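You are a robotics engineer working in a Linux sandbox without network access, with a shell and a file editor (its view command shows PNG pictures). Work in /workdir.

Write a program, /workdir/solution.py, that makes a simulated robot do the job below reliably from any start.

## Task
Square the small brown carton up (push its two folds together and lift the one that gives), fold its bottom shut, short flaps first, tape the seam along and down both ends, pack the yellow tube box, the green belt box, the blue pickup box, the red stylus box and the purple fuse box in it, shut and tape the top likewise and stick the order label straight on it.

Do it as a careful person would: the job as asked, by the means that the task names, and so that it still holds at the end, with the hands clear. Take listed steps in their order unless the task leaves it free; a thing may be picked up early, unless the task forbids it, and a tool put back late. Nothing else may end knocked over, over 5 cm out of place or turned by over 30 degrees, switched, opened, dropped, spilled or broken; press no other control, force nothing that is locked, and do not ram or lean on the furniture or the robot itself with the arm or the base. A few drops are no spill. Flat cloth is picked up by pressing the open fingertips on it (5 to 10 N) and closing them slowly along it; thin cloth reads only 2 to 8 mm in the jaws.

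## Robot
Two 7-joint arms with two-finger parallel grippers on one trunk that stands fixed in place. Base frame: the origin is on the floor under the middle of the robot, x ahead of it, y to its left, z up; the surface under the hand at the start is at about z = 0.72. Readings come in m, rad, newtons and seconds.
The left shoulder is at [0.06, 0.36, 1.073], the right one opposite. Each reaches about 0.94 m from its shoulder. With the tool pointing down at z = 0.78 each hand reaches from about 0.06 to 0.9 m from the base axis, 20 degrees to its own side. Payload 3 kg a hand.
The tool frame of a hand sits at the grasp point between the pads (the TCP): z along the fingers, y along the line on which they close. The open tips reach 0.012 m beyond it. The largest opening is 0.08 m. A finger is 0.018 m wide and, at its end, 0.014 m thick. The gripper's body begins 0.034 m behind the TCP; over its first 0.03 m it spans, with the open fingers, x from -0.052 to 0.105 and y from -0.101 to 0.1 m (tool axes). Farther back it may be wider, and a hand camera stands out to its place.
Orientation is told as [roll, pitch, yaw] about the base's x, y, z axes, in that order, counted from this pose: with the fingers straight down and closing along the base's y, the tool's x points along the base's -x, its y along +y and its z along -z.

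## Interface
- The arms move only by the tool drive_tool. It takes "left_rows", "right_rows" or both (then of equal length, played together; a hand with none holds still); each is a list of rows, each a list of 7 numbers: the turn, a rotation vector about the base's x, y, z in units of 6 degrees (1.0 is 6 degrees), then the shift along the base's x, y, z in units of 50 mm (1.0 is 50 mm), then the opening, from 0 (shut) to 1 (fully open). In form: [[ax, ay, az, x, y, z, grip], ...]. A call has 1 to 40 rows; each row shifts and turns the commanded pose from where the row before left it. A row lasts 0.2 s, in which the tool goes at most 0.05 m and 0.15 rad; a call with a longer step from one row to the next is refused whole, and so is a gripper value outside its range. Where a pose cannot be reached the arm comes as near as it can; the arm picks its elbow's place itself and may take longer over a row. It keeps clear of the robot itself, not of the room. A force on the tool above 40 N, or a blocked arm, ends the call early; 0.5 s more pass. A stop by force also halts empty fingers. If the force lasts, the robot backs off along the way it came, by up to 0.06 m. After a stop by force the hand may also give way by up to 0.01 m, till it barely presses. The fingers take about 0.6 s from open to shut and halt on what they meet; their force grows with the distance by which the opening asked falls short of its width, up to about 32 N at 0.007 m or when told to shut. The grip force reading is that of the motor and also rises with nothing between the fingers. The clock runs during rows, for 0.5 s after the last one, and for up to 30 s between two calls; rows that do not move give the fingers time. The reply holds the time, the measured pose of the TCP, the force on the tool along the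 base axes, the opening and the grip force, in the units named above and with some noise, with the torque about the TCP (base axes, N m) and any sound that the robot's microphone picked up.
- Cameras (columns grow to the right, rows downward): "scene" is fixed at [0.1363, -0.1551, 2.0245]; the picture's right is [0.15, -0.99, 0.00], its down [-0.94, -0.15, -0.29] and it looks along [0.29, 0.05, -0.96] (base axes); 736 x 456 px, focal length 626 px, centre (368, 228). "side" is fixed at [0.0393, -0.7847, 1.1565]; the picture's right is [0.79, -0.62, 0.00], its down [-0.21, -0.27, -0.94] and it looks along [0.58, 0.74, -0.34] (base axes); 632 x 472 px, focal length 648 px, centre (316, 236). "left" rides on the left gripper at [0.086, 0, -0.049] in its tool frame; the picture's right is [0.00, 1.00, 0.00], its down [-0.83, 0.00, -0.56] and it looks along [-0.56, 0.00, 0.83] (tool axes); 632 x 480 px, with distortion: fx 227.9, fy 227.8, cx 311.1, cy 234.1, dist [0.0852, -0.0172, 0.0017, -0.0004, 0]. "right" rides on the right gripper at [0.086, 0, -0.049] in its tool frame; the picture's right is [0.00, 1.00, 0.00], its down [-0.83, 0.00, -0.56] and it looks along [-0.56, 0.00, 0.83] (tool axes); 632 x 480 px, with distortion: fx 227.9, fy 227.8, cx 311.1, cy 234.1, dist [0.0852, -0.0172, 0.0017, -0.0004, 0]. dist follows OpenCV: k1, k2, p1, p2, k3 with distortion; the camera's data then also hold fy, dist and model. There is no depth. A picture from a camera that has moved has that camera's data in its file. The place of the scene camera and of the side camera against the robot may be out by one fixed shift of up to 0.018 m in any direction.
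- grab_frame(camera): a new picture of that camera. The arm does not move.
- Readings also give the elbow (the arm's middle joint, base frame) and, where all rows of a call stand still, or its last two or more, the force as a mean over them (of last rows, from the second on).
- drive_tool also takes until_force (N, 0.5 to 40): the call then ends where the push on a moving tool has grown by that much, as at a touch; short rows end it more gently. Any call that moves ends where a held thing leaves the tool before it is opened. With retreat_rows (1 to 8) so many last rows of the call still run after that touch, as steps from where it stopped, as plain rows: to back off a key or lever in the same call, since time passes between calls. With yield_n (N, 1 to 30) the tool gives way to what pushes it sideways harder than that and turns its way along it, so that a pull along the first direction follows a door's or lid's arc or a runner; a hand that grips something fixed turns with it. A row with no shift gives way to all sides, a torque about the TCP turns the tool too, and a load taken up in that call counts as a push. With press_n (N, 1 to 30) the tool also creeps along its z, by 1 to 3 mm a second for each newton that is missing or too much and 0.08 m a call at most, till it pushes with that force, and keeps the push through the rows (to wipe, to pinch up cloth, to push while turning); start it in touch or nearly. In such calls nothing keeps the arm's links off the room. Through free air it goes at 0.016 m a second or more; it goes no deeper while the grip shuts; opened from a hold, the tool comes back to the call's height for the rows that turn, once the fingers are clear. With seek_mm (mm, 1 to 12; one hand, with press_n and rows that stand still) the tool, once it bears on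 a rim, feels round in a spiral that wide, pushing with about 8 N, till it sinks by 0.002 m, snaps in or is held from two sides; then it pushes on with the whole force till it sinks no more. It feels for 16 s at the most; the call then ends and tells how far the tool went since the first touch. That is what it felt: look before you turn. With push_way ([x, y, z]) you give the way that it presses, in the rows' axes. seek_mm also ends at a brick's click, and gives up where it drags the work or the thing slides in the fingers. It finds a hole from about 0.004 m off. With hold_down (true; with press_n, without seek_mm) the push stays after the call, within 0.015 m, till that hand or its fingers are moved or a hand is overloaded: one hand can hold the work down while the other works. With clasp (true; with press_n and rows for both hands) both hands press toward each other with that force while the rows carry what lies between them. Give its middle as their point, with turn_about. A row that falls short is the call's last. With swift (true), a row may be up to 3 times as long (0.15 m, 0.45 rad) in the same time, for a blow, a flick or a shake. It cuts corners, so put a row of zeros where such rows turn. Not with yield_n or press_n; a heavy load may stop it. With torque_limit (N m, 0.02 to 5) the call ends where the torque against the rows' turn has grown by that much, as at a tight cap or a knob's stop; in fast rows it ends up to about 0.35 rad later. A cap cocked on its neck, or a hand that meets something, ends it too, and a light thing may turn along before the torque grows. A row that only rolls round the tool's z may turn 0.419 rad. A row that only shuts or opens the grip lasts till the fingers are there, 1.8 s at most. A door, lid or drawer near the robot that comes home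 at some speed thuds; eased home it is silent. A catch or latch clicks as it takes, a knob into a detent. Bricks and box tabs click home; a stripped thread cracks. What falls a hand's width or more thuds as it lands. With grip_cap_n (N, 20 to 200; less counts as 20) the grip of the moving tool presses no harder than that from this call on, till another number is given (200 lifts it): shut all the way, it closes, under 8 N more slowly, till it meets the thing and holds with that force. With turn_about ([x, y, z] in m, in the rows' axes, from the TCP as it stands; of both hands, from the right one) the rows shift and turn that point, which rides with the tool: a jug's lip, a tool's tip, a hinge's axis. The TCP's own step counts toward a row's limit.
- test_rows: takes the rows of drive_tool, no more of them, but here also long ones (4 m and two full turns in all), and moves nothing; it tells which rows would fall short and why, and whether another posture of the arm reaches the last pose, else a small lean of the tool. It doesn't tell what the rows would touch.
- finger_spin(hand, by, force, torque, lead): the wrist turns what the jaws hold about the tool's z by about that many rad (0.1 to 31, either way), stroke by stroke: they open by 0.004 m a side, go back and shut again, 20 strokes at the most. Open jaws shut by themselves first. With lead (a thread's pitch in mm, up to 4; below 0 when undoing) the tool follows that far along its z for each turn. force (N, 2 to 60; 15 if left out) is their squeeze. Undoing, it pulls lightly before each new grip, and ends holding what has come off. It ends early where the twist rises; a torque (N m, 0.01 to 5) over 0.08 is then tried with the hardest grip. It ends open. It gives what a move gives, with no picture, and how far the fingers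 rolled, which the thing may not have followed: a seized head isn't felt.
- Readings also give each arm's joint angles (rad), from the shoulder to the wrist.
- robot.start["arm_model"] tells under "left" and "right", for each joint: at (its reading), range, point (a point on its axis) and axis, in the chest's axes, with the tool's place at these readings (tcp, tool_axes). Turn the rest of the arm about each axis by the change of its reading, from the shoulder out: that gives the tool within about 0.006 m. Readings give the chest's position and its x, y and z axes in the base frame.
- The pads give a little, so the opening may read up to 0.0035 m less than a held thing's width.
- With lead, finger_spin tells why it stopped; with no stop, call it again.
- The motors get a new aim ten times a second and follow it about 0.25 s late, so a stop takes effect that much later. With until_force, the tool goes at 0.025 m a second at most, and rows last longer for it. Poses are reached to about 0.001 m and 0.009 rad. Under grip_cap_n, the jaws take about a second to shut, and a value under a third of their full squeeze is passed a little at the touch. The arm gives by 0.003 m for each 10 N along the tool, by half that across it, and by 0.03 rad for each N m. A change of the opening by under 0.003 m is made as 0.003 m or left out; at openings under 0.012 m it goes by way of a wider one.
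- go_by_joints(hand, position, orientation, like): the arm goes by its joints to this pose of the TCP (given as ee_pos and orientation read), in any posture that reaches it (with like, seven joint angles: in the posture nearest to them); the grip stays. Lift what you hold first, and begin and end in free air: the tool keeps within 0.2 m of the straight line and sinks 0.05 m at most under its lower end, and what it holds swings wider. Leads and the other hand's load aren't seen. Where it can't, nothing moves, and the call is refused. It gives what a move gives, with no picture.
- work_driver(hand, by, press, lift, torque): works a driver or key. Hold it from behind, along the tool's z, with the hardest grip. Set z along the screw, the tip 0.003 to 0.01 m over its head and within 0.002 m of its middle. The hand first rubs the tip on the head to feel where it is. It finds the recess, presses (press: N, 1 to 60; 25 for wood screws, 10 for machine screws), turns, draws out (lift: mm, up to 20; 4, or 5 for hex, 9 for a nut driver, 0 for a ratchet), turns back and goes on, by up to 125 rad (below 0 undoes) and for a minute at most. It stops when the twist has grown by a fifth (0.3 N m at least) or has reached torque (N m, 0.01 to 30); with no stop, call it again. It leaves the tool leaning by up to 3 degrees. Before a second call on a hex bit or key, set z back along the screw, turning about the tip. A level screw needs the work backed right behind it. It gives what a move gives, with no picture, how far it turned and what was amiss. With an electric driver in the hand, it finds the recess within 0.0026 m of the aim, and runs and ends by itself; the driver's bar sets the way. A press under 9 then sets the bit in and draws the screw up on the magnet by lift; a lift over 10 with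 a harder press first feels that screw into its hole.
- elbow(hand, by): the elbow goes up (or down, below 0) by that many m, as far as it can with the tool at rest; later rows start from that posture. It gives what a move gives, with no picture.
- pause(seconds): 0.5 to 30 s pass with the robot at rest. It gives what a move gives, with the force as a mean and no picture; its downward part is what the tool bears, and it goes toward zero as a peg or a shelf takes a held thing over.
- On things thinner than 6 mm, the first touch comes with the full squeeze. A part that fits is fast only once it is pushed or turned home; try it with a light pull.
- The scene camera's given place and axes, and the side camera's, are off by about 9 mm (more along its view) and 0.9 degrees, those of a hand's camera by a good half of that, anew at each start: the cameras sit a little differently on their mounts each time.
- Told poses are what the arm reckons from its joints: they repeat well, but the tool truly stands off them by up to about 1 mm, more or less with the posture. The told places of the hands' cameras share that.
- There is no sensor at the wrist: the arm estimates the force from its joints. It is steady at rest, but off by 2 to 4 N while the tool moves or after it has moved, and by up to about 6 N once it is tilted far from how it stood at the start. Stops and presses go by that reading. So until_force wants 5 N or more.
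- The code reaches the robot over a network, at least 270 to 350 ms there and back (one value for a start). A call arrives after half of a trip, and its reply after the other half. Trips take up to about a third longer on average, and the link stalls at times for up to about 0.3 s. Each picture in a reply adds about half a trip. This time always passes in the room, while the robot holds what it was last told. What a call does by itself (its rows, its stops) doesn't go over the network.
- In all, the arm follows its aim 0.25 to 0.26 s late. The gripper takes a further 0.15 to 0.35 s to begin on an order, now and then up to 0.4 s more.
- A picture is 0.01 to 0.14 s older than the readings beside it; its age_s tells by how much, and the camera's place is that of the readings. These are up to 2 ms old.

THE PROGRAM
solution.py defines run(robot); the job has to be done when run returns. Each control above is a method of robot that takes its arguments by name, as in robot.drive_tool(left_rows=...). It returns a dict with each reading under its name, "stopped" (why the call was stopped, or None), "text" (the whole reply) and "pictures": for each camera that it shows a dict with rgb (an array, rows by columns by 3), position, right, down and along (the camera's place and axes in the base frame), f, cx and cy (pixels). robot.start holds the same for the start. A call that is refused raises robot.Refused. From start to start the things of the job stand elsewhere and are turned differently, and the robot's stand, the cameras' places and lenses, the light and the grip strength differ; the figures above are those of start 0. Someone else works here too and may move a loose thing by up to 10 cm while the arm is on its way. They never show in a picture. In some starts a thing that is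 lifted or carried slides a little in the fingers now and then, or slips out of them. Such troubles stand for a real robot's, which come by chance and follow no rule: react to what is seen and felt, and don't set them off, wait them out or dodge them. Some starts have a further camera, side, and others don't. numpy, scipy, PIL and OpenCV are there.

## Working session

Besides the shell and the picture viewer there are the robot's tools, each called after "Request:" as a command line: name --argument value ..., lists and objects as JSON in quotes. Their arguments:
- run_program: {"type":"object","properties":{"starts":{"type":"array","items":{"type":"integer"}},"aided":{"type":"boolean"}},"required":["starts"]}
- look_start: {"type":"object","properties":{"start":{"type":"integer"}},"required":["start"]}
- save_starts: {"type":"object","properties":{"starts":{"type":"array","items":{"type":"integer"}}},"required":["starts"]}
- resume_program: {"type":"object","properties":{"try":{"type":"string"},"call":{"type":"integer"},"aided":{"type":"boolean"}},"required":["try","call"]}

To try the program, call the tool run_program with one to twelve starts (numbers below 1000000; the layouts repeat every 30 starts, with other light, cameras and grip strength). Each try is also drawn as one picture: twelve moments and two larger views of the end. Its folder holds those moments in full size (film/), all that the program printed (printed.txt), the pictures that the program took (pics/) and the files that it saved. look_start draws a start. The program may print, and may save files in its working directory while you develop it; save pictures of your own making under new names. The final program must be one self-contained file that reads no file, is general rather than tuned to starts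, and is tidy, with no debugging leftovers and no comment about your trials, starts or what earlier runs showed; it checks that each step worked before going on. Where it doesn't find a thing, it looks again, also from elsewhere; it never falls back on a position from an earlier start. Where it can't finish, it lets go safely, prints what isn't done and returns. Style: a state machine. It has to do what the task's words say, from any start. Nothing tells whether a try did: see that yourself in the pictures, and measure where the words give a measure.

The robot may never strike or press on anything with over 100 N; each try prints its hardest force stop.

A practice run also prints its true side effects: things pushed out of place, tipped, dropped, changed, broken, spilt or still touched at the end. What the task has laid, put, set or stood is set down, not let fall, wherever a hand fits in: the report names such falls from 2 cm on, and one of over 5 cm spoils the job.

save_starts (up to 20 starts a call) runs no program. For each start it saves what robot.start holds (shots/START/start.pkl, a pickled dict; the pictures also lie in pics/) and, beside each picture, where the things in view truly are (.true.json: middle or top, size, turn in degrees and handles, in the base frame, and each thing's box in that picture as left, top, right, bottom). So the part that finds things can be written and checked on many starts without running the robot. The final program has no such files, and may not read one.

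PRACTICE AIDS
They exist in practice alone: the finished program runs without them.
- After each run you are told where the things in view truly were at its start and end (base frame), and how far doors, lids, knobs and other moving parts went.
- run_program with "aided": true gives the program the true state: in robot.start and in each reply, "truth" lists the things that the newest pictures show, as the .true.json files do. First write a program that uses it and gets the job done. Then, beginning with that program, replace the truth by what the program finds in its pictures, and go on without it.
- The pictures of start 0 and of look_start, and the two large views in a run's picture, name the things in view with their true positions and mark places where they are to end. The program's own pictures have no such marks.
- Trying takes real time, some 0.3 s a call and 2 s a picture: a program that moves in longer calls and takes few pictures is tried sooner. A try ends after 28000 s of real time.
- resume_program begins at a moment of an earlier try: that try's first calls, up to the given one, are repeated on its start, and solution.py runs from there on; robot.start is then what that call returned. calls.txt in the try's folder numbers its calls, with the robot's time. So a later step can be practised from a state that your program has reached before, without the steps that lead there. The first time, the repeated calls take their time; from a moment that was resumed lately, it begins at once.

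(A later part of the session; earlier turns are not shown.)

```bash
cd /workdir && ls && ls dev tools && wc -l dev/*.py && cat dev/mk.sh && cat k
```

```text
dev
k
pics
runs
shots
solution.py
start0
tools
v
dev:
bk.py
body.py
cam.py
kin.py
lib.py
mk.sh
truth.py

tools:
m.py
mont.py
p.sh
tab.py
   67 dev/bk.py
   39 dev/body.py
   32 dev/cam.py
   47 dev/kin.py
  391 dev/lib.py
    7 dev/truth.py
  583 total
#!/bin/bash
cd /workdir; (cat dev/lib.py; if [ -n "$1" ]; then echo -n "CMD="; cat runs/$1_*/cmd.json; echo; fi; cat -) > solution.py
#!/bin/bash
PYTHONPATH=/workdir/dev:/workdir:$PYTHONPATH exec python3 "$@"
```

```bash
cd /workdir && cat dev/lib.py
```

```text
import math, time
import numpy as np, cv2
from scipy.spatial.transform import Rotation as Rot, Slerp
CMD={}
R0=np.diag([-1.,1.,-1.])
X,Y,Z=np.eye(3)
def V(*a): return np.array(a,float)
def unit(v): v=np.asarray(v,float); return v/np.linalg.norm(v)
def rot(axis,deg): return Rot.from_rotvec(unit(axis)*math.radians(deg)).as_matrix()
def ori(roll=0,pitch=0,yaw=0): return Rot.from_euler('xyz',[roll,pitch,yaw],degrees=True).as_matrix()@R0
def axes(z,x):
    z=unit(z); x=unit(np.asarray(x,float)-z*np.dot(x,z)); return np.column_stack([x,np.cross(z,x),z])
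def rotvec(R): return Rot.from_matrix(R).as_rotvec()
class Bot:
    def __init__(s,robot):
        s.r=robot; s.last=dict(robot.start); s.p={}; s.R={}; s.g={}; s.n=0; s.q=False; s.log={}
        s.sync()
        for h in ('left','right'):
            w=s.last[h+'_gripper_width']
            s.g[h]=0. if s.last[h+'_grasp_force']>5 else min(1,w/0.08)
        if CMD:
            k=max((k for k in CMD if float(k)<=robot.start['t']+0.01),key=float)
            for h,(p,R,g) in CMD[k].items(): s.p[h],s.R[h],s.g[h]=np.array(p),np.array(R),g
    def pos(s,h): return np.array(s.last[h+'_ee_pos'])
    def ori(s,h): return Rot.from_euler('xyz',s.last[h+'_orientation']).as_matrix()@R0
    def sync(s):
        for h in ('left','right'): s.p[h]=s.pos(h); s.R[h]=s.ori(h)
    def take(s,r,tag=''):
        s.last.update(r); s.n+=1
        s.log[r.get('t')]={h:(s.p[h].tolist(),s.R[h].tolist(),s.g[h]) for h in s.p}
        import json; json.dump(s.log,open('cmd.json','w'))
        extra=[l for l in r['text'].split('\n') if not any(l.startswith(k) for k in ('t:','stops so far','left_','right_','chest','left joints','right joints'))]
        msg=f"[{s.n}] {tag} t={r.get('t')} stop={r['stopped']} {extra if extra else ''}"
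        for h in ('left','right'):
            if h+'_ee_pos' in r and (h in tag or 'both' in tag):
                msg+=f"\n     {h[0]} p={r[h+'_ee_pos']} e={np.round((s.pos(h)-s.p[h])*1000,1)} er={np.round(np.degrees(rotvec(s.ori(h)@s.R[h].T)),1)} F={r.get(h+'_mean force',r[h+'_wrist_force'])} T={r[h+'_ft_torque']} w={r[h+'_gripper_width']} gf={r[h+'_grasp_force']}"+(f" q={r[h+'_joint angles']}" if s.q else '')
        print(msg,flush=True)
        return r
    def move(s,left=None,right=None,v=0.2,w=0.7,hold=0,tag='',**kw):
        """waypoint lists [(p,R,g)], None keeps"""
        W={h:([x] if isinstance(x,tuple) else list(x)) for h,x in (('left',left),('right',right)) if x is not None}
        n=max(len(x) for x in W.values()); rows={h:[] for h in W}
        for k in range(n):
            seg={}; m=1
            for h,x in W.items():
                p,R,g=(tuple(x[k])+(None,None))[:3] if k<len(x) else (None,None,None)
                p=s.p[h] if p is None else np.asarray(p,float); R=s.R[h] if R is None else R; g=s.g[h] if g is None else g
                d=p-s.p[h]; a=rotvec(R@s.R[h].T); seg[h]=(d,a,g)
                m=max(m,math.ceil(np.linalg.norm(d)/((v[k] if isinstance(v,list) else v)*0.2)-1e-6),math.ceil(np.linalg.norm(a)/(w*0.2)-1e-6))
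                s.p[h],s.R[h],s.g[h]=p,R,g
            for h,(d,a,g) in seg.items():
                rows[h]+=[[*map(float,np.degrees(a)/6/m),*map(float,d/0.05/m),float(g)]]*m
        for h in W: rows[h]+=[[0,0,0,0,0,0,float(s.g[h])]]*hold
        N=len(next(iter(rows.values())))
        for i in range(0,N,40):
            t0=time.time()
            r=s.r.drive_tool(**{h+'_rows':x[i:i+40] for h,x in rows.items()},**kw)
            s.take(r,f"{tag} {'+'.join(W)} rows={len(rows[list(W)[0]][i:i+40])} real={time.time()-t0:.1f}")
            if r['stopped'] or 'out of reach' in r['text']:
                for h in W: s.p[h]=s.pos(h); s.R[h]=s.ori(h)
                break
        return r
    def joints(s,h,p,R,like=None):
        o=Rot.from_matrix(R@R0.T).as_euler('xyz')
        kw={} if like is None else dict(like=list(map(float,like)))
        r=s.r.go_by_joints(hand=h,position=list(map(float,p)),orientation=list(map(float,o)),**kw)
        s.p[h]=np.array(p,float); s.R[h]=R
        return s.take(r,'joints '+h)
    def pic(s,cam,name=None):
        r=s.r.grab_frame(camera=cam); s.n+=1
        if 'truth' in r: s.last['truth']=r['truth']
        P=r['pictures'][cam]
        import pickle
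        pickle.dump(dict(P,state={k:v for k,v in s.last.items() if k not in('pictures','arm_model')}),open(f'p{s.n:03d}_{cam}.pkl','wb'))
        print(f'[{s.n}] pic {cam} {name or ""}',flush=True)
        return P
    def truth(s,name):
        for t in s.last.get('truth',[]):
            if t['name']==name: return t
    def ang(s):
        T=s.last.get('truth',[]); o=[]
        for t in T:
            n=t['name']
            if n=='small brown carton': o.insert(0,f"C{t['centre']} yaw{t['yaw']} tilt{t['tilt']}")
            elif 'now' in t: o.append(''.join(w[0] for w in n.split()[3:])+f"={t['now']:.0f}")
        print('     A',' '.join(sorted(o)))
    def theta(s):
        for t in s.last.get('truth',[]):
            if t['name'].endswith(('right wall','left wall')): return t['now']
            if t['name'].endswith('back wall'): return 180-t['now']
    def show(s,*keys):
        for t in s.last.get('truth',[]):
            if any(k in t['name'] for k in keys):
                print('     T',{k:v for k,v in t.items() if k not in ('box','moves','shut_open','handles')})
CAM_P=V(0.086,0,-0.049); CAM_A=V(-0.5635,0,0.8261); CAM_D=V(-0.8261,0,-0.5635)
def view(target,along,down,dist):
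    """tool pose whose camera looks at target"""
    a=unit(along); d=unit(np.asarray(down,float)-a*np.dot(down,a))
    Cw=np.column_stack([np.cross(d,a),d,a]); Ct=np.column_stack([np.cross(CAM_D,CAM_A),CAM_D,CAM_A])
    R=Rot.from_matrix(Cw@Ct.T).as_matrix()
    return np.asarray(target)-a*dist-R@CAM_P,R
def gunpose(roller,phi,e):
    tz=V(math.cos(math.radians(phi)),math.sin(math.radians(phi)),0); t=np.cross(Z,tz); e=math.radians(e)
    u=t*math.cos(e)+Z*math.sin(e); n=-t*math.sin(e)+Z*math.cos(e)
    return roller+0.179*u+0.0345*n-0.015*tz, axes(tz,u)
def clasp(c,psi,gap,tau=30,g=0.2):
    out=[]
    for s in (1,-1):
        R=rot(Y,psi)@rot(X,-s*(90-tau))@ori(yaw=90*s)
        out.append((c+V(0,s*(0.1035+gap),0)-R@V(0.009,0,0.012),R,g))
    return out
def both(b,W,**kw): return b.move(left=[w[0] for w in W],right=[w[1] for w in W],tag='both',**kw)
def azim(a): a=math.radians(a); return V(math.cos(a),math.sin(a),0)
def hand(cam,tilt=0):
    a=math.radians(tilt); return axes(-Z*math.cos(a)-cam*math.sin(a),cam*math.cos(a)-Z*math.sin(a))
def sc(a): a=math.radians(a); return math.sin(a),math.cos(a)
def tip(p,R,g=None,x=0,y=0): return (p-R@V(x,y,0.012),R,g)
def fold_short(b,c,phi,H0,end,skew=5,peak=120):
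    L=azim(phi); t=np.cross(Z,L); e=azim(phi-skew); inw=-end*np.cross(Z,e)
    H=V(c[0],c[1],H0)+end*0.102*t+0.03*e; R=hand(e,-12)
    at=lambda d,h: tip(H+inw*d+Z*h,R,0)
    def arc(a):
        s,k=sc(a)
        if a<=90: return at(0.068*s-0.006,0.068*k+0.002-np.interp(a,[0,40,70],[0.003,0.003,0]))
        return at(0.048*s+0.014,0.048*k+0.002)
    A=[15,30,45,60,75,90,105,peak]
    b.move(left=[at(-0.006,0.1),at(-0.006,0.078),arc(0)]+[arc(a) for a in A],v=[0.2,0.1,0.03]+[0.09]*len(A),hold=3,tag='left'); b.ang()
    b.move(left=[arc(105),arc(90),at(0.058,0.03),at(0.058,0.1)],v=[0.1,0.1,0.15,0.2],tag='left'); b.ang()
def cpose(b,near=110):
    T=b.truth('small brown carton'); phi=T['yaw']+90; L=azim(phi); t=np.cross(Z,L); th=b.theta(); sk=90-th
    c=V(*T['centre'])+0.069*L-t*0.069*math.tan(math.radians(sk)); print('     pose',np.round(c,4),phi,sk); return c,phi,sk
def fold_long(b,c,phi,H0,skew=3):
    L=azim(phi); t=np.cross(Z,L); C=V(c[0],c[1],H0); sk=math.tan(math.radians(skew))
    R=hand(L,12); P=C+0.028*(L-t*sk)
    H=C+Z*0.004-0.069*L-t*0.045
    pre=lambda a: np.interp(a,[0,20,45,70],[0.0055,0.005,0.003,0])
    def arc(a):
        s,k=sc(a); RR=hand(-L,np.interp(a,[0,45],[22,42]))
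        if a<=48: return tip(H+L*0.069*s+Z*(0.069*k-pre(a)),RR,0,x=-0.002)
        return tip(H+L*(0.058*s-0.002*k)+Z*(0.058*k+0.002*s-pre(a)),RR,0,x=0.009)
    p,RR,_=arc(0)
    b.move(left=[tip(P+Z*0.1,R,1),tip(P+Z*0.035,R),tip(P+Z*0.001,R,x=0.009)],right=[(p-L*0.05+Z*0.05,RR,0),(p+Z*0.03,RR),(p+Z*0.014,RR)],v=[0.2,0.15,0.08],hold=1,tag='both'); b.ang()
    b.move(right=arc(0),v=0.03,hold=1,tag='both'); b.ang()
    for A in ((8,15),(30,45),(60,)):
        b.move(right=[arc(a) for a in A],v=0.07,tag='both'); b.ang()
    b.move(left=[tip(P+Z*0.04+L*0.005,R,1),tip(P+Z*0.1+L*0.03,R,1)],tag='both'); b.ang()
    b.move(right=[arc(a) for a in (75,88)],v=0.07,tag='both'); b.ang()
    R2=hand(t,10); H=C+Z*0.004+0.069*L+t*0.075
    def arc2(a):
        s,k=sc(a); return tip(H-L*0.069*s+Z*(0.069*k+0.002*s-pre(a)),R2,0,x=0.009)
    b.move(left=[(arc2(0)[0]+Z*0.04,R2,0),(arc2(0)[0]+Z*0.014,R2,0)],v=[0.2,0.1],w=0.75,tag='both'); b.ang()
    b.move(left=[arc2(a) for a in (0,8,15,30,45)],v=[0.03]+[0.08]*4,tag='both'); b.ang()
    b.move(left=[arc2(a) for a in (60,75,90)],v=0.08,tag='both'); b.ang()
    b.move(left=(b.p['left']-Z*0.004,),v=0.03,hold=2,tag='both'); b.ang()
    b.move(right=[(b.p['right']+Z*0.02-L*0.02,),(b.p['right']+Z*0.08-L*0.15,)],tag='both'); b.ang()
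def gun0(roller,phi,e):
    p,R=gunpose(roller,phi,e); return p,R@rot(Z,180)

def claspR(L,side,tau):
    n=side*L; s,k=sc(tau); return axes(-n*k-Z*s,Z*k-n*s)
def turn1(c,phi,tilt=30,p0=-50):
    L=azim(phi); t=np.cross(Z,L); sg=np.sign((rot(L,10)@Z)@-t)
    def W(psi,gap,M,up=0):
        Q=rot(L,sg*psi); out=[]
        for side in (1,-1):
            R=Q@rot(L,sg*p0)@hand(side*L,tilt); P=M+Q@(t*0.06+Z*0.044)+side*L*(0.071+gap)+Z*up
            out.append(tip(P,R,0.4,x=-0.009))
        return out
    return W
def turn2(phi):
    L=azim(phi); t=np.cross(Z,L); sg=np.sign((rot(L,10)@Z)@-t)
    def W(psi,M,back=0):
        Q=rot(L,sg*psi); return M+Q@(t*(0.0585+back)+L*0.069+Z*0.03),Q@axes(-t,-Z)
    return W
def roll(phi,t0=35,t1=25,half=0.071,sg=1,g=0.25):
    L=azim(phi)
    def W(psi,gap,P,tau=None):
        if tau is None: tau=np.interp(psi,[0,60,120,180],[t0,0,0,-t1])
        out=[]
        for side in (1,-1):
            R=rot(L,sg*psi)@hand(side*L,90-tau)
            out.append(tip(P+side*L*(half+gap+0.009*abs(math.sin(math.radians(tau)))),R,g))
        return out
    return W
def turnA(phi,p=17):
    """corner pinch of the standing carton; psi = pitch of the carton"""
    L=azim(phi); t=np.cross(Z,L); s,k=sc(p); z=-t*k-Z*s
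    def W(psi,M,back=0,yaw=0):
        Q=rot(Z,yaw)@rot(L,psi); return M+Q@(t*0.096+L*0.069-Z*0.0345-z*back),Q@axes(z,Z)
    return W
def turnB(phi,p=15,cam=1):
    L=azim(phi); t=np.cross(Z,L); s,k=sc(p); z=-t*k-Z*s
    def W(psi,M,back=0,yaw=0):
        Q=rot(Z,yaw)@rot(L,psi); return M+Q@(t*0.068+L*0.069+Z*0.02-z*back),Q@axes(z,Z*cam)
    return W
def upright(b):
    T=b.truth('small brown carton'); phi=(T['yaw']+90)%180; sk=90-b.theta()
    I=b.truth('small brown carton inside'); t=azim(phi+90); L=azim(phi)
    f=V(*T['centre']); side=np.sign((V(*I['top'])-f)@L)
    c=f+side*0.069*L+side*t*0.069*math.tan(math.radians(sk))*(1 if T['centre'][2]<0.8 else -1); c[2]=0
    print('     pose',np.round(c,4),phi,sk); return c,phi
def spread(b,c,phi,peak=145):
    L=azim(phi); t=np.cross(Z,L)
    def W(be,gap=0,up=0):
        out=[]; s,k=sc(be); th=np.interp(be,[10,70],[25,10]); r=np.interp(be,[0,45],[0.053,0.045])
        for side in (1,-1):
            n=side*L; P=c+Z*(0.818+up)+n*0.069+r*(n*s+Z*k)+(0.002+gap)*(Z*s-n*k)+t*0.02
            out.append(tip(P,hand(n,th),0,x=0.009 if be<90+th else -0.009))
        return out
    both(b,[W(0,-0.06,0.1),W(0,0.016,0.05),W(0,0.016)],v=[0.2,0.2,0.1],hold=1); b.ang()
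    both(b,[W(a) for a in (0,15,30,45,60,80,99,101,120,135,peak)],v=0.09,hold=3); b.pic('side'); b.ang()
    both(b,[W(120),W(101),W(99,0.01),W(99,0.04),W(99,0.04,0.1)],v=0.15); b.pic('side'); b.ang()
def sweep(c,phi,H0,side,a,s,tilt=35,r=0.056,gap=0):
    L=azim(phi); t=np.cross(Z,L); n=side*L; sn,k=sc(a); d=Z*k-n*sn; m=n*k+Z*sn; H=c+Z*H0+n*0.069+t*s; R=hand(n,tilt)
    if a<-tilt: return (H+0.068*d+0.002*m+gap*n-R@V(-0.009,0,0.012-(0.068-r)),R,0)
    return tip(H+r*d+(0.002+gap)*m,R,0,x=-0.009 if a<90-tilt else 0.009)
def close_long(b,c,phi,H0,a0):
    L=azim(phi); t=np.cross(Z,L); C=c+Z*H0
    R=hand(L,12); P=C+0.028*L-Z*0.004
    S=lambda side,a,s,**k: sweep(c,phi,H0,side,a,s,**k)
    p=S(-1,a0,0.06,gap=0.012)
    b.move(left=[tip(P+Z*0.1,R,1),tip(P+Z*0.035,R),tip(P+Z*0.001,R,x=0.009)],right=[(p[0]-L*0.03+Z*0.1,p[1],0),(p[0]-L*0.015+Z*0.04,),p],v=[0.2,0.15,0.08],hold=1,tag='both'); b.pic('side'); b.ang()
    for A in ((-100,-85,-70),(-55,-36,-20),(0,15),(30,45),(60,)):
        b.move(right=[S(-1,a,np.interp(a,[-70,45],[0.06,-0.08]),tilt=np.interp(a,[0,45],[35,42])) for a in A],v=0.1,tag='both'); b.ang()
    b.move(left=[tip(P+Z*0.04+L*0.005,R,1),tip(P+Z*0.1+L*0.06,R,1)],tag='both'); b.ang()
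    p=S(1,a0,0.075,gap=0.012)
    b.move(right=[S(-1,75,-0.08,tilt=30),S(-1,88,-0.08,tilt=12),S(-1,90,-0.08,tilt=12,gap=-0.004)],left=[(p[0]+L*0.03+Z*0.1,p[1],0),(p[0]+L*0.015+Z*0.04,),(p[0]+L*0.01+Z*0.03,)],v=[0.1,0.1,0.03],hold=1,tag='both'); b.ang()
    R2=hand(t,10); H=C+0.069*L+t*0.078
    def arc2(a):
        s,k=sc(a); return tip(H-L*0.069*s+Z*(0.069*k+0.002*s),R2,0,x=0.009)
    b.move(left=[p]+[S(1,a,0.075) for a in (-100,-85,-70,-55,-36,-20)],v=0.1,tag='both'); b.ang()
    b.move(left=[S(1,0,0.075,tilt=30),S(1,15,0.075,tilt=25)],v=0.1,tag='both'); b.ang()
    s,k=sc(32); Rm=Slerp([0,1],Rot.from_matrix([hand(L,25),R2]))(0.65).as_matrix()
    b.move(left=[tip(H+0.061*(Z*k-L*s)+0.012*(L*k+Z*s),Rm,0),arc2(55)],v=0.1,tag='both'); b.pic('side'); b.ang()
    b.move(left=[arc2(a) for a in (70,80,90)],v=0.08,tag='both'); b.ang()
    b.move(left=(b.p['left']-Z*0.004,),v=0.03,hold=2,tag='both'); b.ang()
    b.move(right=[(b.p['right']+Z*0.03-L*0.01,),(b.p['right']+Z*0.1-L*0.15,)],tag='both'); b.pic('side'); b.ang()
SLOT={'yellow tube box':(-0.036,0.027,-0.008,0),'green belt box':(-0.036,-0.021,-0.008,0),'blue pickup box':(0.036,0.02,0.004,0),'red stylus box':(-0.018,-0.021,0,0.022),'purple fuse box':(0.036,-0.028,0.008,0)}
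def pack(b,c,phi,name,T):
    L=azim(phi); t=np.cross(Z,L); s,l,off,base=SLOT[name]; sz=T['size']; R=ori(yaw=T['yaw']); Rp=hand(t*-np.sign(s))
    P=V(*T['centre']); P[2]+=sz[2]/2+0.012-0.010; P+=R[:,0]*abs(off)
    zt=max(0.787,0.738+base+sz[2]+0.003); Q=c+t*s+L*l; g=(sz[1]+0.016)/0.08
    b.move(left=[(V(P[0],P[1],0.96),R,g),(P+Z*0.02,),(P,)],v=[0.25,0.2,0.05],tag='')
    b.move(left=(None,None,0),hold=4,grip_cap_n=20,tag='left')
    b.move(left=[(V(P[0],P[1],0.93),),(Q+Z*0.93,Rp),(Q+Z*(zt+0.014),),(Q+Z*zt,)],v=[0.2,0.25,0.15,0.04],hold=1,tag='left'); b.ang()
    b.move(left=(None,None,(b.last['left_gripper_width']+0.008)/0.08),hold=2,tag='left')
    b.move(left=(Q+Z*0.93,),tag=''); b.pic('left'); b.show(name)
def close2(b,c,phi,H0,a0,dbg=True):
    L=azim(phi); t=np.cross(Z,L); C=c+Z*H0
    R=hand(L,12); P=C+0.03*L-Z*0.004
    def S(side,a,s,g=0.5,**k): p,R,_=sweep(c,phi,H0,side,a,s,**k); return p,R,g
    s0=0.05 if a0<-40 else 0
    p=S(-1,a0,s0,gap=0.012)
    b.move(left=[tip(P+Z*0.1,R,1),tip(P+Z*0.035,R),tip(P+Z*0.001,R,x=0.009)],right=[(p[0]-L*0.03+Z*0.1,p[1],0.5),(p[0]-L*0.015+Z*0.04,),p],v=[0.2,0.15,0.08],hold=1,tag='both'); b.ang()
    for A in ([a for a in (-100,-85,-70,-55,-36,-20) if a>=a0],(0,20,38)):
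        if A: b.move(right=[S(-1,a,np.interp(a,[-70,0],[s0,0]),tilt=np.interp(a,[0,45],[35,42])) for a in A],v=0.1,tag='both'); b.ang()
    b.move(left=[tip(P+Z*0.04+L*0.005,R,1),tip(P+Z*0.1+L*0.06,R,1)],tag='both'); b.ang()
    p=S(1,a0,0,gap=0.012)
    b.move(right=[S(-1,60,0,tilt=35),S(-1,75,0,tilt=25,r=0.045),S(-1,88,0,tilt=12,r=0.03),S(-1,90,0,tilt=12,r=0.03,gap=-0.004)],left=[(p[0]+L*0.03+Z*0.1,p[1],0.5),(p[0]+L*0.015+Z*0.04,),(p[0]+L*0.01+Z*0.03,),p],v=[0.1,0.1,0.1,0.05],hold=1,tag='both'); b.ang()
    for A in ([a for a in (-100,-85,-70,-55,-36,-20) if a>=a0],(0,20,40),(60,75,90)):
        if A: b.move(left=[S(1,a,0,tilt=np.interp(a,[0,45],[35,42])) for a in A],v=0.1,tag='both'); b.ang()
    b.move(left=[S(1,90,0,tilt=42),S(1,90,0,tilt=42,gap=0.06),(C+L*0.2+Z*0.15,hand(L,0))],right=[S(-1,90,0,tilt=12,r=0.03,gap=-0.004),S(-1,90,0,tilt=12,r=0.03,gap=0.07),(C-L*0.25+Z*0.17,hand(t,0))],tag='both'); b.ang()
def pin(b,c,phi,H,s=0.06,g=1,pre=0.005):
    L=azim(phi); t=np.cross(Z,L); R=hand(t,10); P=c+Z*H+t*s
    b.move(left=[tip(P+Z*0.09,R,g),tip(P+Z*0.012,R,x=0.009),tip(P-Z*pre,R,x=0.009)],v=[0.2,0.1,0.03],hold=1,tag='left'); b.ang()
def tape(b,c,phi,H,gun):
    L=azim(phi); t=np.cross(Z,L); C=c+Z*H
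    G=lambda s,z,e: gun0(C+t*s+Z*z,phi,e)
    def go(*W,v=0.05,hold=1,**kw):
        b.move(right=[G(*w) for w in W],v=v,hold=hold,tag='both '+str(np.round(W[-1],4)),**kw)
    b.move(right=[(gun+Z*0.15,ori(),0.5),(gun+Z*0.015,),(gun,)],v=[0.2,0.2,0.04],tag='')
    b.move(right=(None,None,0),hold=4,tag='right')
    p,R=G(0,0.05,90); p[2]=max(p[2],1.0)
    b.move(right=[(V(gun[0],gun[1],1.0),),(p-L*0.22,R),G(-0.135,0.04,100)],tag='right')
    go((-0.135,-0.02,100),(-0.125,-0.066,100),v=0.12)
    go((-0.1095,-0.066,100),v=0.03,hold=3); b.pic("scene"); b.ang()
    go((-0.1095,-0.045,100),(-0.1095,-0.004,100),(-0.107,0.005,100),(-0.1,0.0095,95),(-0.09,0.009,85),(-0.05,0.009,85)); b.ang()
    R=hand(L,45); P=C+0.052*L
    b.move(left=[(b.p['left']+Z*0.05,None,1),(b.p['left']+Z*0.07+L*0.14,),tip(P+L*0.08+Z*0.08,R,1,x=0.009)],tag=''); b.ang()
    go((0.04,0.009,80),v=0.1)
    b.move(left=[tip(P+Z*0.01,R,1,x=0.009),tip(P-Z*0.006,R,1,x=0.009)],v=[0.1,0.03],tag='')
    go((0.095,0.0098,75),(0.11,0.0098,70),(0.125,0.0,55),(0.125,-0.02,30),(0.125,-0.03,30),v=0.1)
    go((0.1105,-0.03,30),(0.1105,-0.066,30),v=0.03,hold=2)
    go((0.115,-0.068,45),(0.118,-0.072,53))
    go((0.16,-0.05,55),(0.16,0.1,80),v=0.15); b.pic('side'); b.ang()
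    p,R=G(0,0.05,90); p[2]=max(p[2],1.0)
    b.move(left=[(b.p['left']+Z*0.05+L*0.02,),(C+Z*0.1+L*0.15,hand(L,0))],right=[(None,),(p-L*0.22,R)],tag='both')
    b.move(right=[(V(gun[0],gun[1],1.0),ori()),(gun+Z*0.016,),(gun+Z*0.0015,)],v=[.2,.2,.03],hold=1,tag='right')
    b.move(right=[(None,None,0.5)],hold=3,tag='right')
    b.move(right=[(gun+Z*0.2,)],tag='')
def raise_long(b,c,phi,H0,peak=62):
    L=azim(phi); t=np.cross(Z,L)
    def W(a,gap=0,d=0,up=0):
        o=[]
        for side in (1,-1):
            p,R,_=sweep(c,phi,H0,side,a,np.interp(a,[-70,0],[0.05,0.02]),tilt=np.interp(a,[0,45],[35,42]),gap=gap); o.append((p+side*L*d+Z*up,R,0.4))
        return o
    both(b,[W(-100,0.012,0.03,0.1),W(-100,0.012,0.015,0.04),W(-100,0.012)]+[W(a) for a in (-100,-85,-70,-55,-36,-20,0,20,40,peak)],v=[0.2,0.15,0.08]+[0.1]*10,hold=2); b.ang()
    both(b,[W(30),W(0,0.01),W(0,0.03,0,0.06)],v=0.15); b.ang()
def shut_long(b,c,phi,H0):
    L=azim(phi); t=np.cross(Z,L); C=V(c[0],c[1],H0); c=V(c[0],c[1],0)
    R=hand(L,12); P=C+0.03*L-Z*0.004
    def S(a,s,**k): p,R,_=sweep(c,phi,H0,-1,a,s,**k); return p,R,0.35
    p=S(-20,0,gap=0.004)
    b.move(left=[tip(P+Z*0.1,R,1),tip(P+Z*0.035,R),tip(P+Z*0.001,R,x=0.009)],right=[(p[0]-L*0.04+Z*0.08,p[1],0.35),(p[0]-L*0.02+Z*0.03,),p],v=[0.2,0.15,0.08],hold=1,tag='both'); b.ang()
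    b.move(right=[S(a,0,tilt=np.interp(a,[0,45],[35,42])) for a in (0,20,40)],v=0.1,tag='both'); b.ang()
    b.move(right=[S(58,0,tilt=42)],v=0.1,tag='both'); b.ang()
    b.move(left=[tip(P+Z*0.04+L*0.005,R,1),tip(P+Z*0.1+L*0.06,R,1)],tag='both'); b.ang()
    R2=hand(t,10)
    def A(a,up=0):
        s,k=sc(a); w=np.interp(a,[0,60],[0.08,0.048]); return tip(C+t*0.08+L*(0.069-0.045*s+0.002*k-w/2)+Z*(0.045*k+0.002*s+up),R2,w/0.08,x=0.009)
    b.move(right=[S(70,-0.035,tilt=35,r=0.052),S(82,-0.07,tilt=25,r=0.048),S(87,-0.07,tilt=10,r=0.048),S(90,-0.07,tilt=10,r=0.048,gap=-0.004)],left=[(C+L*0.17+t*0.05+Z*0.13,hand(azim(phi+45),5)),(A(-45,0.08)[0]+L*0.02,R2),A(-45,0.05),A(-45,0.045)],v=[0.15,0.15,0.06,0.03],hold=1,tag='both'); b.ang()
    b.move(left=[A(-45,0.013)]+[A(a) for a in (0,20,40)],v=0.1,tag='both'); b.ang()
    b.move(left=[A(a) for a in (60,75,87)]+[A(90,-0.005)],v=[0.1,0.1,0.08,0.03],hold=1,tag='both'); b.ang()
    b.move(right=[(b.p['right']+Z*0.03-L*0.005,),(b.p['right']+Z*0.12-L*0.15,)],tag='both'); b.ang()
def label_get(b,P):
    s,k=sc(35); z=V(k,0,-s); R=axes(z,-Y)
    b.move(right=[(P+V(-0.1,0,0.2),ori(yaw=90),0.4),tip(P-z*0.06+Z*0.05,R),tip(P-z*0.03,R),tip(P,R)],v=[0.2,0.2,0.1,0.05],hold=1,tag='right')
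    b.move(right=(None,None,0),hold=3,tag='right'); b.show('order label')
    b.move(right=[tip(P+V(-0.01,0,0.03),R),tip(P+V(-0.05,0,0.1),R)],v=[0.06,0.15],tag='right'); b.show('order label')
def label_lay(b,M,t,p,pics=True):
    s,k=sc(p); R=axes(-t*k-Z*s,np.cross(Z,t)); F=M-t*0.045; n=0.078
    def W(a,up=0):
        s,k=sc(a); r=n*(1-0.05*((p+4-a)/55)**2); return tip(F+r*(t*k+Z*s)+Z*up,R)
    b.move(right=[W(p+4,0.06),W(p+4,0.008)],tag='right'); b.show('order label')
    for A in ((p+4,45),(30,18,9)):
        b.move(right=[W(a) for a in A],v=0.05,hold=1,tag='right'); b.pic('left'); b.show('order label')
    b.move(right=(None,None,0.2),hold=2,tag='right'); b.pic('left'); b.show('order label')
    q=b.p['right'].copy()
    b.move(right=(q+t*0.015+Z*0.005,),v=0.03,hold=1,tag='right'); b.pic('left'); b.show('order label')
    b.move(right=[(q+t*0.04+Z*0.02,),(q+t*0.04+Z*0.08,)],v=0.06,hold=1,tag='right'); b.pic('left'); b.show('order label')
    R=hand(np.cross(Z,t),0)
    b.move(right=[tip(M-t*0.03+Z*0.06,R,0),tip(M-t*0.03+Z*0.01,R),tip(M-t*0.03-Z*0.003,R)],v=[0.2,0.1,0.03],hold=1,tag='right'); b.pic('left'); b.show('order label')
    for s in (0,0.03):
        b.move(right=[tip(M+t*(s-0.03)+Z*0.02,R),tip(M+t*s+Z*0.02,R),tip(M+t*s-Z*0.003,R)],v=[0.1,0.1,0.04],hold=1,tag='right'); b.show('order label')
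    b.move(right=tip(M+Z*0.1,R),tag='right'); b.pic('left'); b.show('order label')
def label2(b,c,phi,H,P):
    L=azim(phi); t=np.cross(Z,L); M=V(c[0],c[1],H)+L*0.036
    s,k=sc(35); z=V(k,0,-s); R=axes(z,-Y)
    b.move(right=[(P+V(-0.1,0,0.2),ori(yaw=90),0.4),tip(P-z*0.06+Z*0.05,R),tip(P-z*0.03,R),tip(P,R)],v=[0.2,0.2,0.1,0.05],hold=1,tag='right')
    b.move(right=[(None,None,0),(None,),(None,),tip(P+Z*0.004,R),tip(P+Z*0.008,R)],hold=2,tag='right'); b.show('order label')
    b.move(right=[tip(P+V(-0.01,0,0.03),R),tip(P+V(-0.05,0,0.12),R)],v=[0.06,0.15],tag='right'); b.show('order label')
    s,k=sc(50); R=axes(-t*k-Z*s,-L); F=M-t*0.045
    def W(a,up=0):
        s2,k2=sc(a); return tip(F+0.06*(t*k2+Z*s2)+0.019*(t*k+Z*s)+Z*up,R)
    n=unit(L-t); RL=hand(n,35); Q=M-t*0.028
    b.move(right=[W(55,0.05),W(55,0.008)],left=[tip(Q+n*0.12+Z*0.12,RL,0),tip(Q+n*0.07+Z*0.07,RL)],tag='both'); b.show('order label')
    b.move(right=[W(a) for a in (55,40,25,12,2)],v=0.06,hold=1,tag='right'); b.pic('left'); b.show('order label')
    b.move(left=[tip(Q+Z*0.012+n*0.005,RL,x=0.009),tip(Q-Z*0.005,RL,x=0.009)],v=[0.1,0.03],hold=1,tag='both'); b.pic('side'); b.show('order label')
    b.move(right=(None,None,0.12),hold=2,tag='both'); b.show('order label')
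    q=b.p['right'].copy()
    for d in (0.006,0.012,0.025):
        b.move(right=(q+t*d+Z*0.002,),v=0.03,hold=2,tag='both'); b.show('order label')
    b.pic('right')
    b.move(right=[(q+t*0.04+Z*0.02,),(q+t*0.04+Z*0.15-L*0.2,)],v=[0.06,0.2],tag='right'); b.show('order label')
    R=hand(L,0)
    for s in (0,0.03):
        b.move(left=[(b.p['left']+Z*0.025,),tip(M+t*s+Z*0.02,R),tip(M+t*s+Z*0.01,R),tip(M+t*s-Z*0.004,R)],v=[0.1,0.1,0.1,0.03],hold=1,tag='left'); b.show('order label')
    b.move(left=tip(M+Z*0.1+L*0.15,R),tag='left'); b.pic('left'); b.pic('scene'); b.show('order label')
def shut_long(b,c,phi,H0,a0=-20):
    L=azim(phi); t=np.cross(Z,L); C=V(c[0],c[1],H0); c=V(c[0],c[1],0)
    R=hand(L,12); P=C+0.03*L-Z*0.004
    def S(a,s,side=-1,**k): p,R,_=sweep(c,phi,H0,side,a,s,**k); return p,R,0.35
    low=[a for a in (-100,-85,-70,-55,-36,-20) if a>=a0]
    p=S(a0,np.interp(a0,[-70,-20],[0.05,0]),gap=0.012 if a0<-50 else 0.004)
    b.move(left=[tip(P+Z*0.1,R,1),tip(P+Z*0.035,R),tip(P+Z*0.001,R,x=0.009)],right=[(p[0]-L*0.03+Z*0.1,p[1],0.35),(p[0]-L*0.015+Z*0.04,),p],v=[0.2,0.15,0.08],hold=1,tag='both'); b.ang()
    b.move(right=[S(a,np.interp(a,[-70,-20,30],[0.05,0,-0.048]),tilt=np.interp(a,[0,45],[35,42])) for a in low+[0,20,40]],v=0.1,tag='both'); b.ang()
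    b.move(right=[S(58,-0.048,tilt=42)],v=0.1,tag='both'); b.ang()
    b.move(left=[tip(P+Z*0.04+L*0.005,R,1),tip(P+Z*0.1+L*0.06,R,1)],tag='both'); b.ang()
    R2=hand(t,10)
    def A(a,up=0):
        s,k=sc(a); w=np.interp(a,[0,60],[0.08,0.048]); return tip(C+t*0.078+L*(0.069-0.045*s+0.002*k-w/2)+Z*(0.045*k+0.002*s+up),R2,w/0.08,x=0.009)
    b.move(right=[S(a,-0.048,tilt=42,r=0.052) for a in (72,86)]+[S(90,-0.048,tilt=42,r=0.052,gap=-0.004)],v=[0.1,0.1,0.03],hold=1,tag='both'); b.ang()
    if a0<-50:
        p=S(a0,-0.03,1,gap=0.012)
        b.move(left=[(p[0]+L*0.03+Z*0.1,p[1],0.35),(p[0]+L*0.015+Z*0.04,),p]+[S(a,-0.03,1,tilt=np.interp(a,[0,45],[35,42])) for a in low+[0,20,40,60]],v=[0.2,0.15,0.08]+[0.1]*10,hold=1,tag='both'); b.ang()
        b.move(left=[S(30,-0.03,1,tilt=40,gap=0.02)],tag=''); b.ang()
    b.move(left=[(C+L*0.17+t*0.05+Z*0.13,hand(azim(phi+45),5),1),(A(-25,0.06)[0]+L*0.02,R2),A(-25,0.04)],tag='both'); b.ang()
    b.move(left=[A(-25,0.004)]+[A(a) for a in (0,20,40)],v=0.1,tag='both'); b.ang()
    b.move(left=[A(a) for a in (60,75,87)]+[A(90,-0.005)],v=[0.1,0.1,0.08,0.03],hold=1,tag='both'); b.ang()
    b.move(right=[(b.p['right']+Z*0.03-L*0.005,),(b.p['right']+Z*0.12-L*0.15,)],tag='both'); b.ang()
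GUARD='''
def guard(b):
    take=b.take
    def t2(r,tag=''):
        take(r,tag)
        if r['stopped'] or 'out of reach' in r['text']: b.pic('side'); b.pic('scene'); raise SystemExit
        return r
    b.take=t2
'''
exec(GUARD)
```

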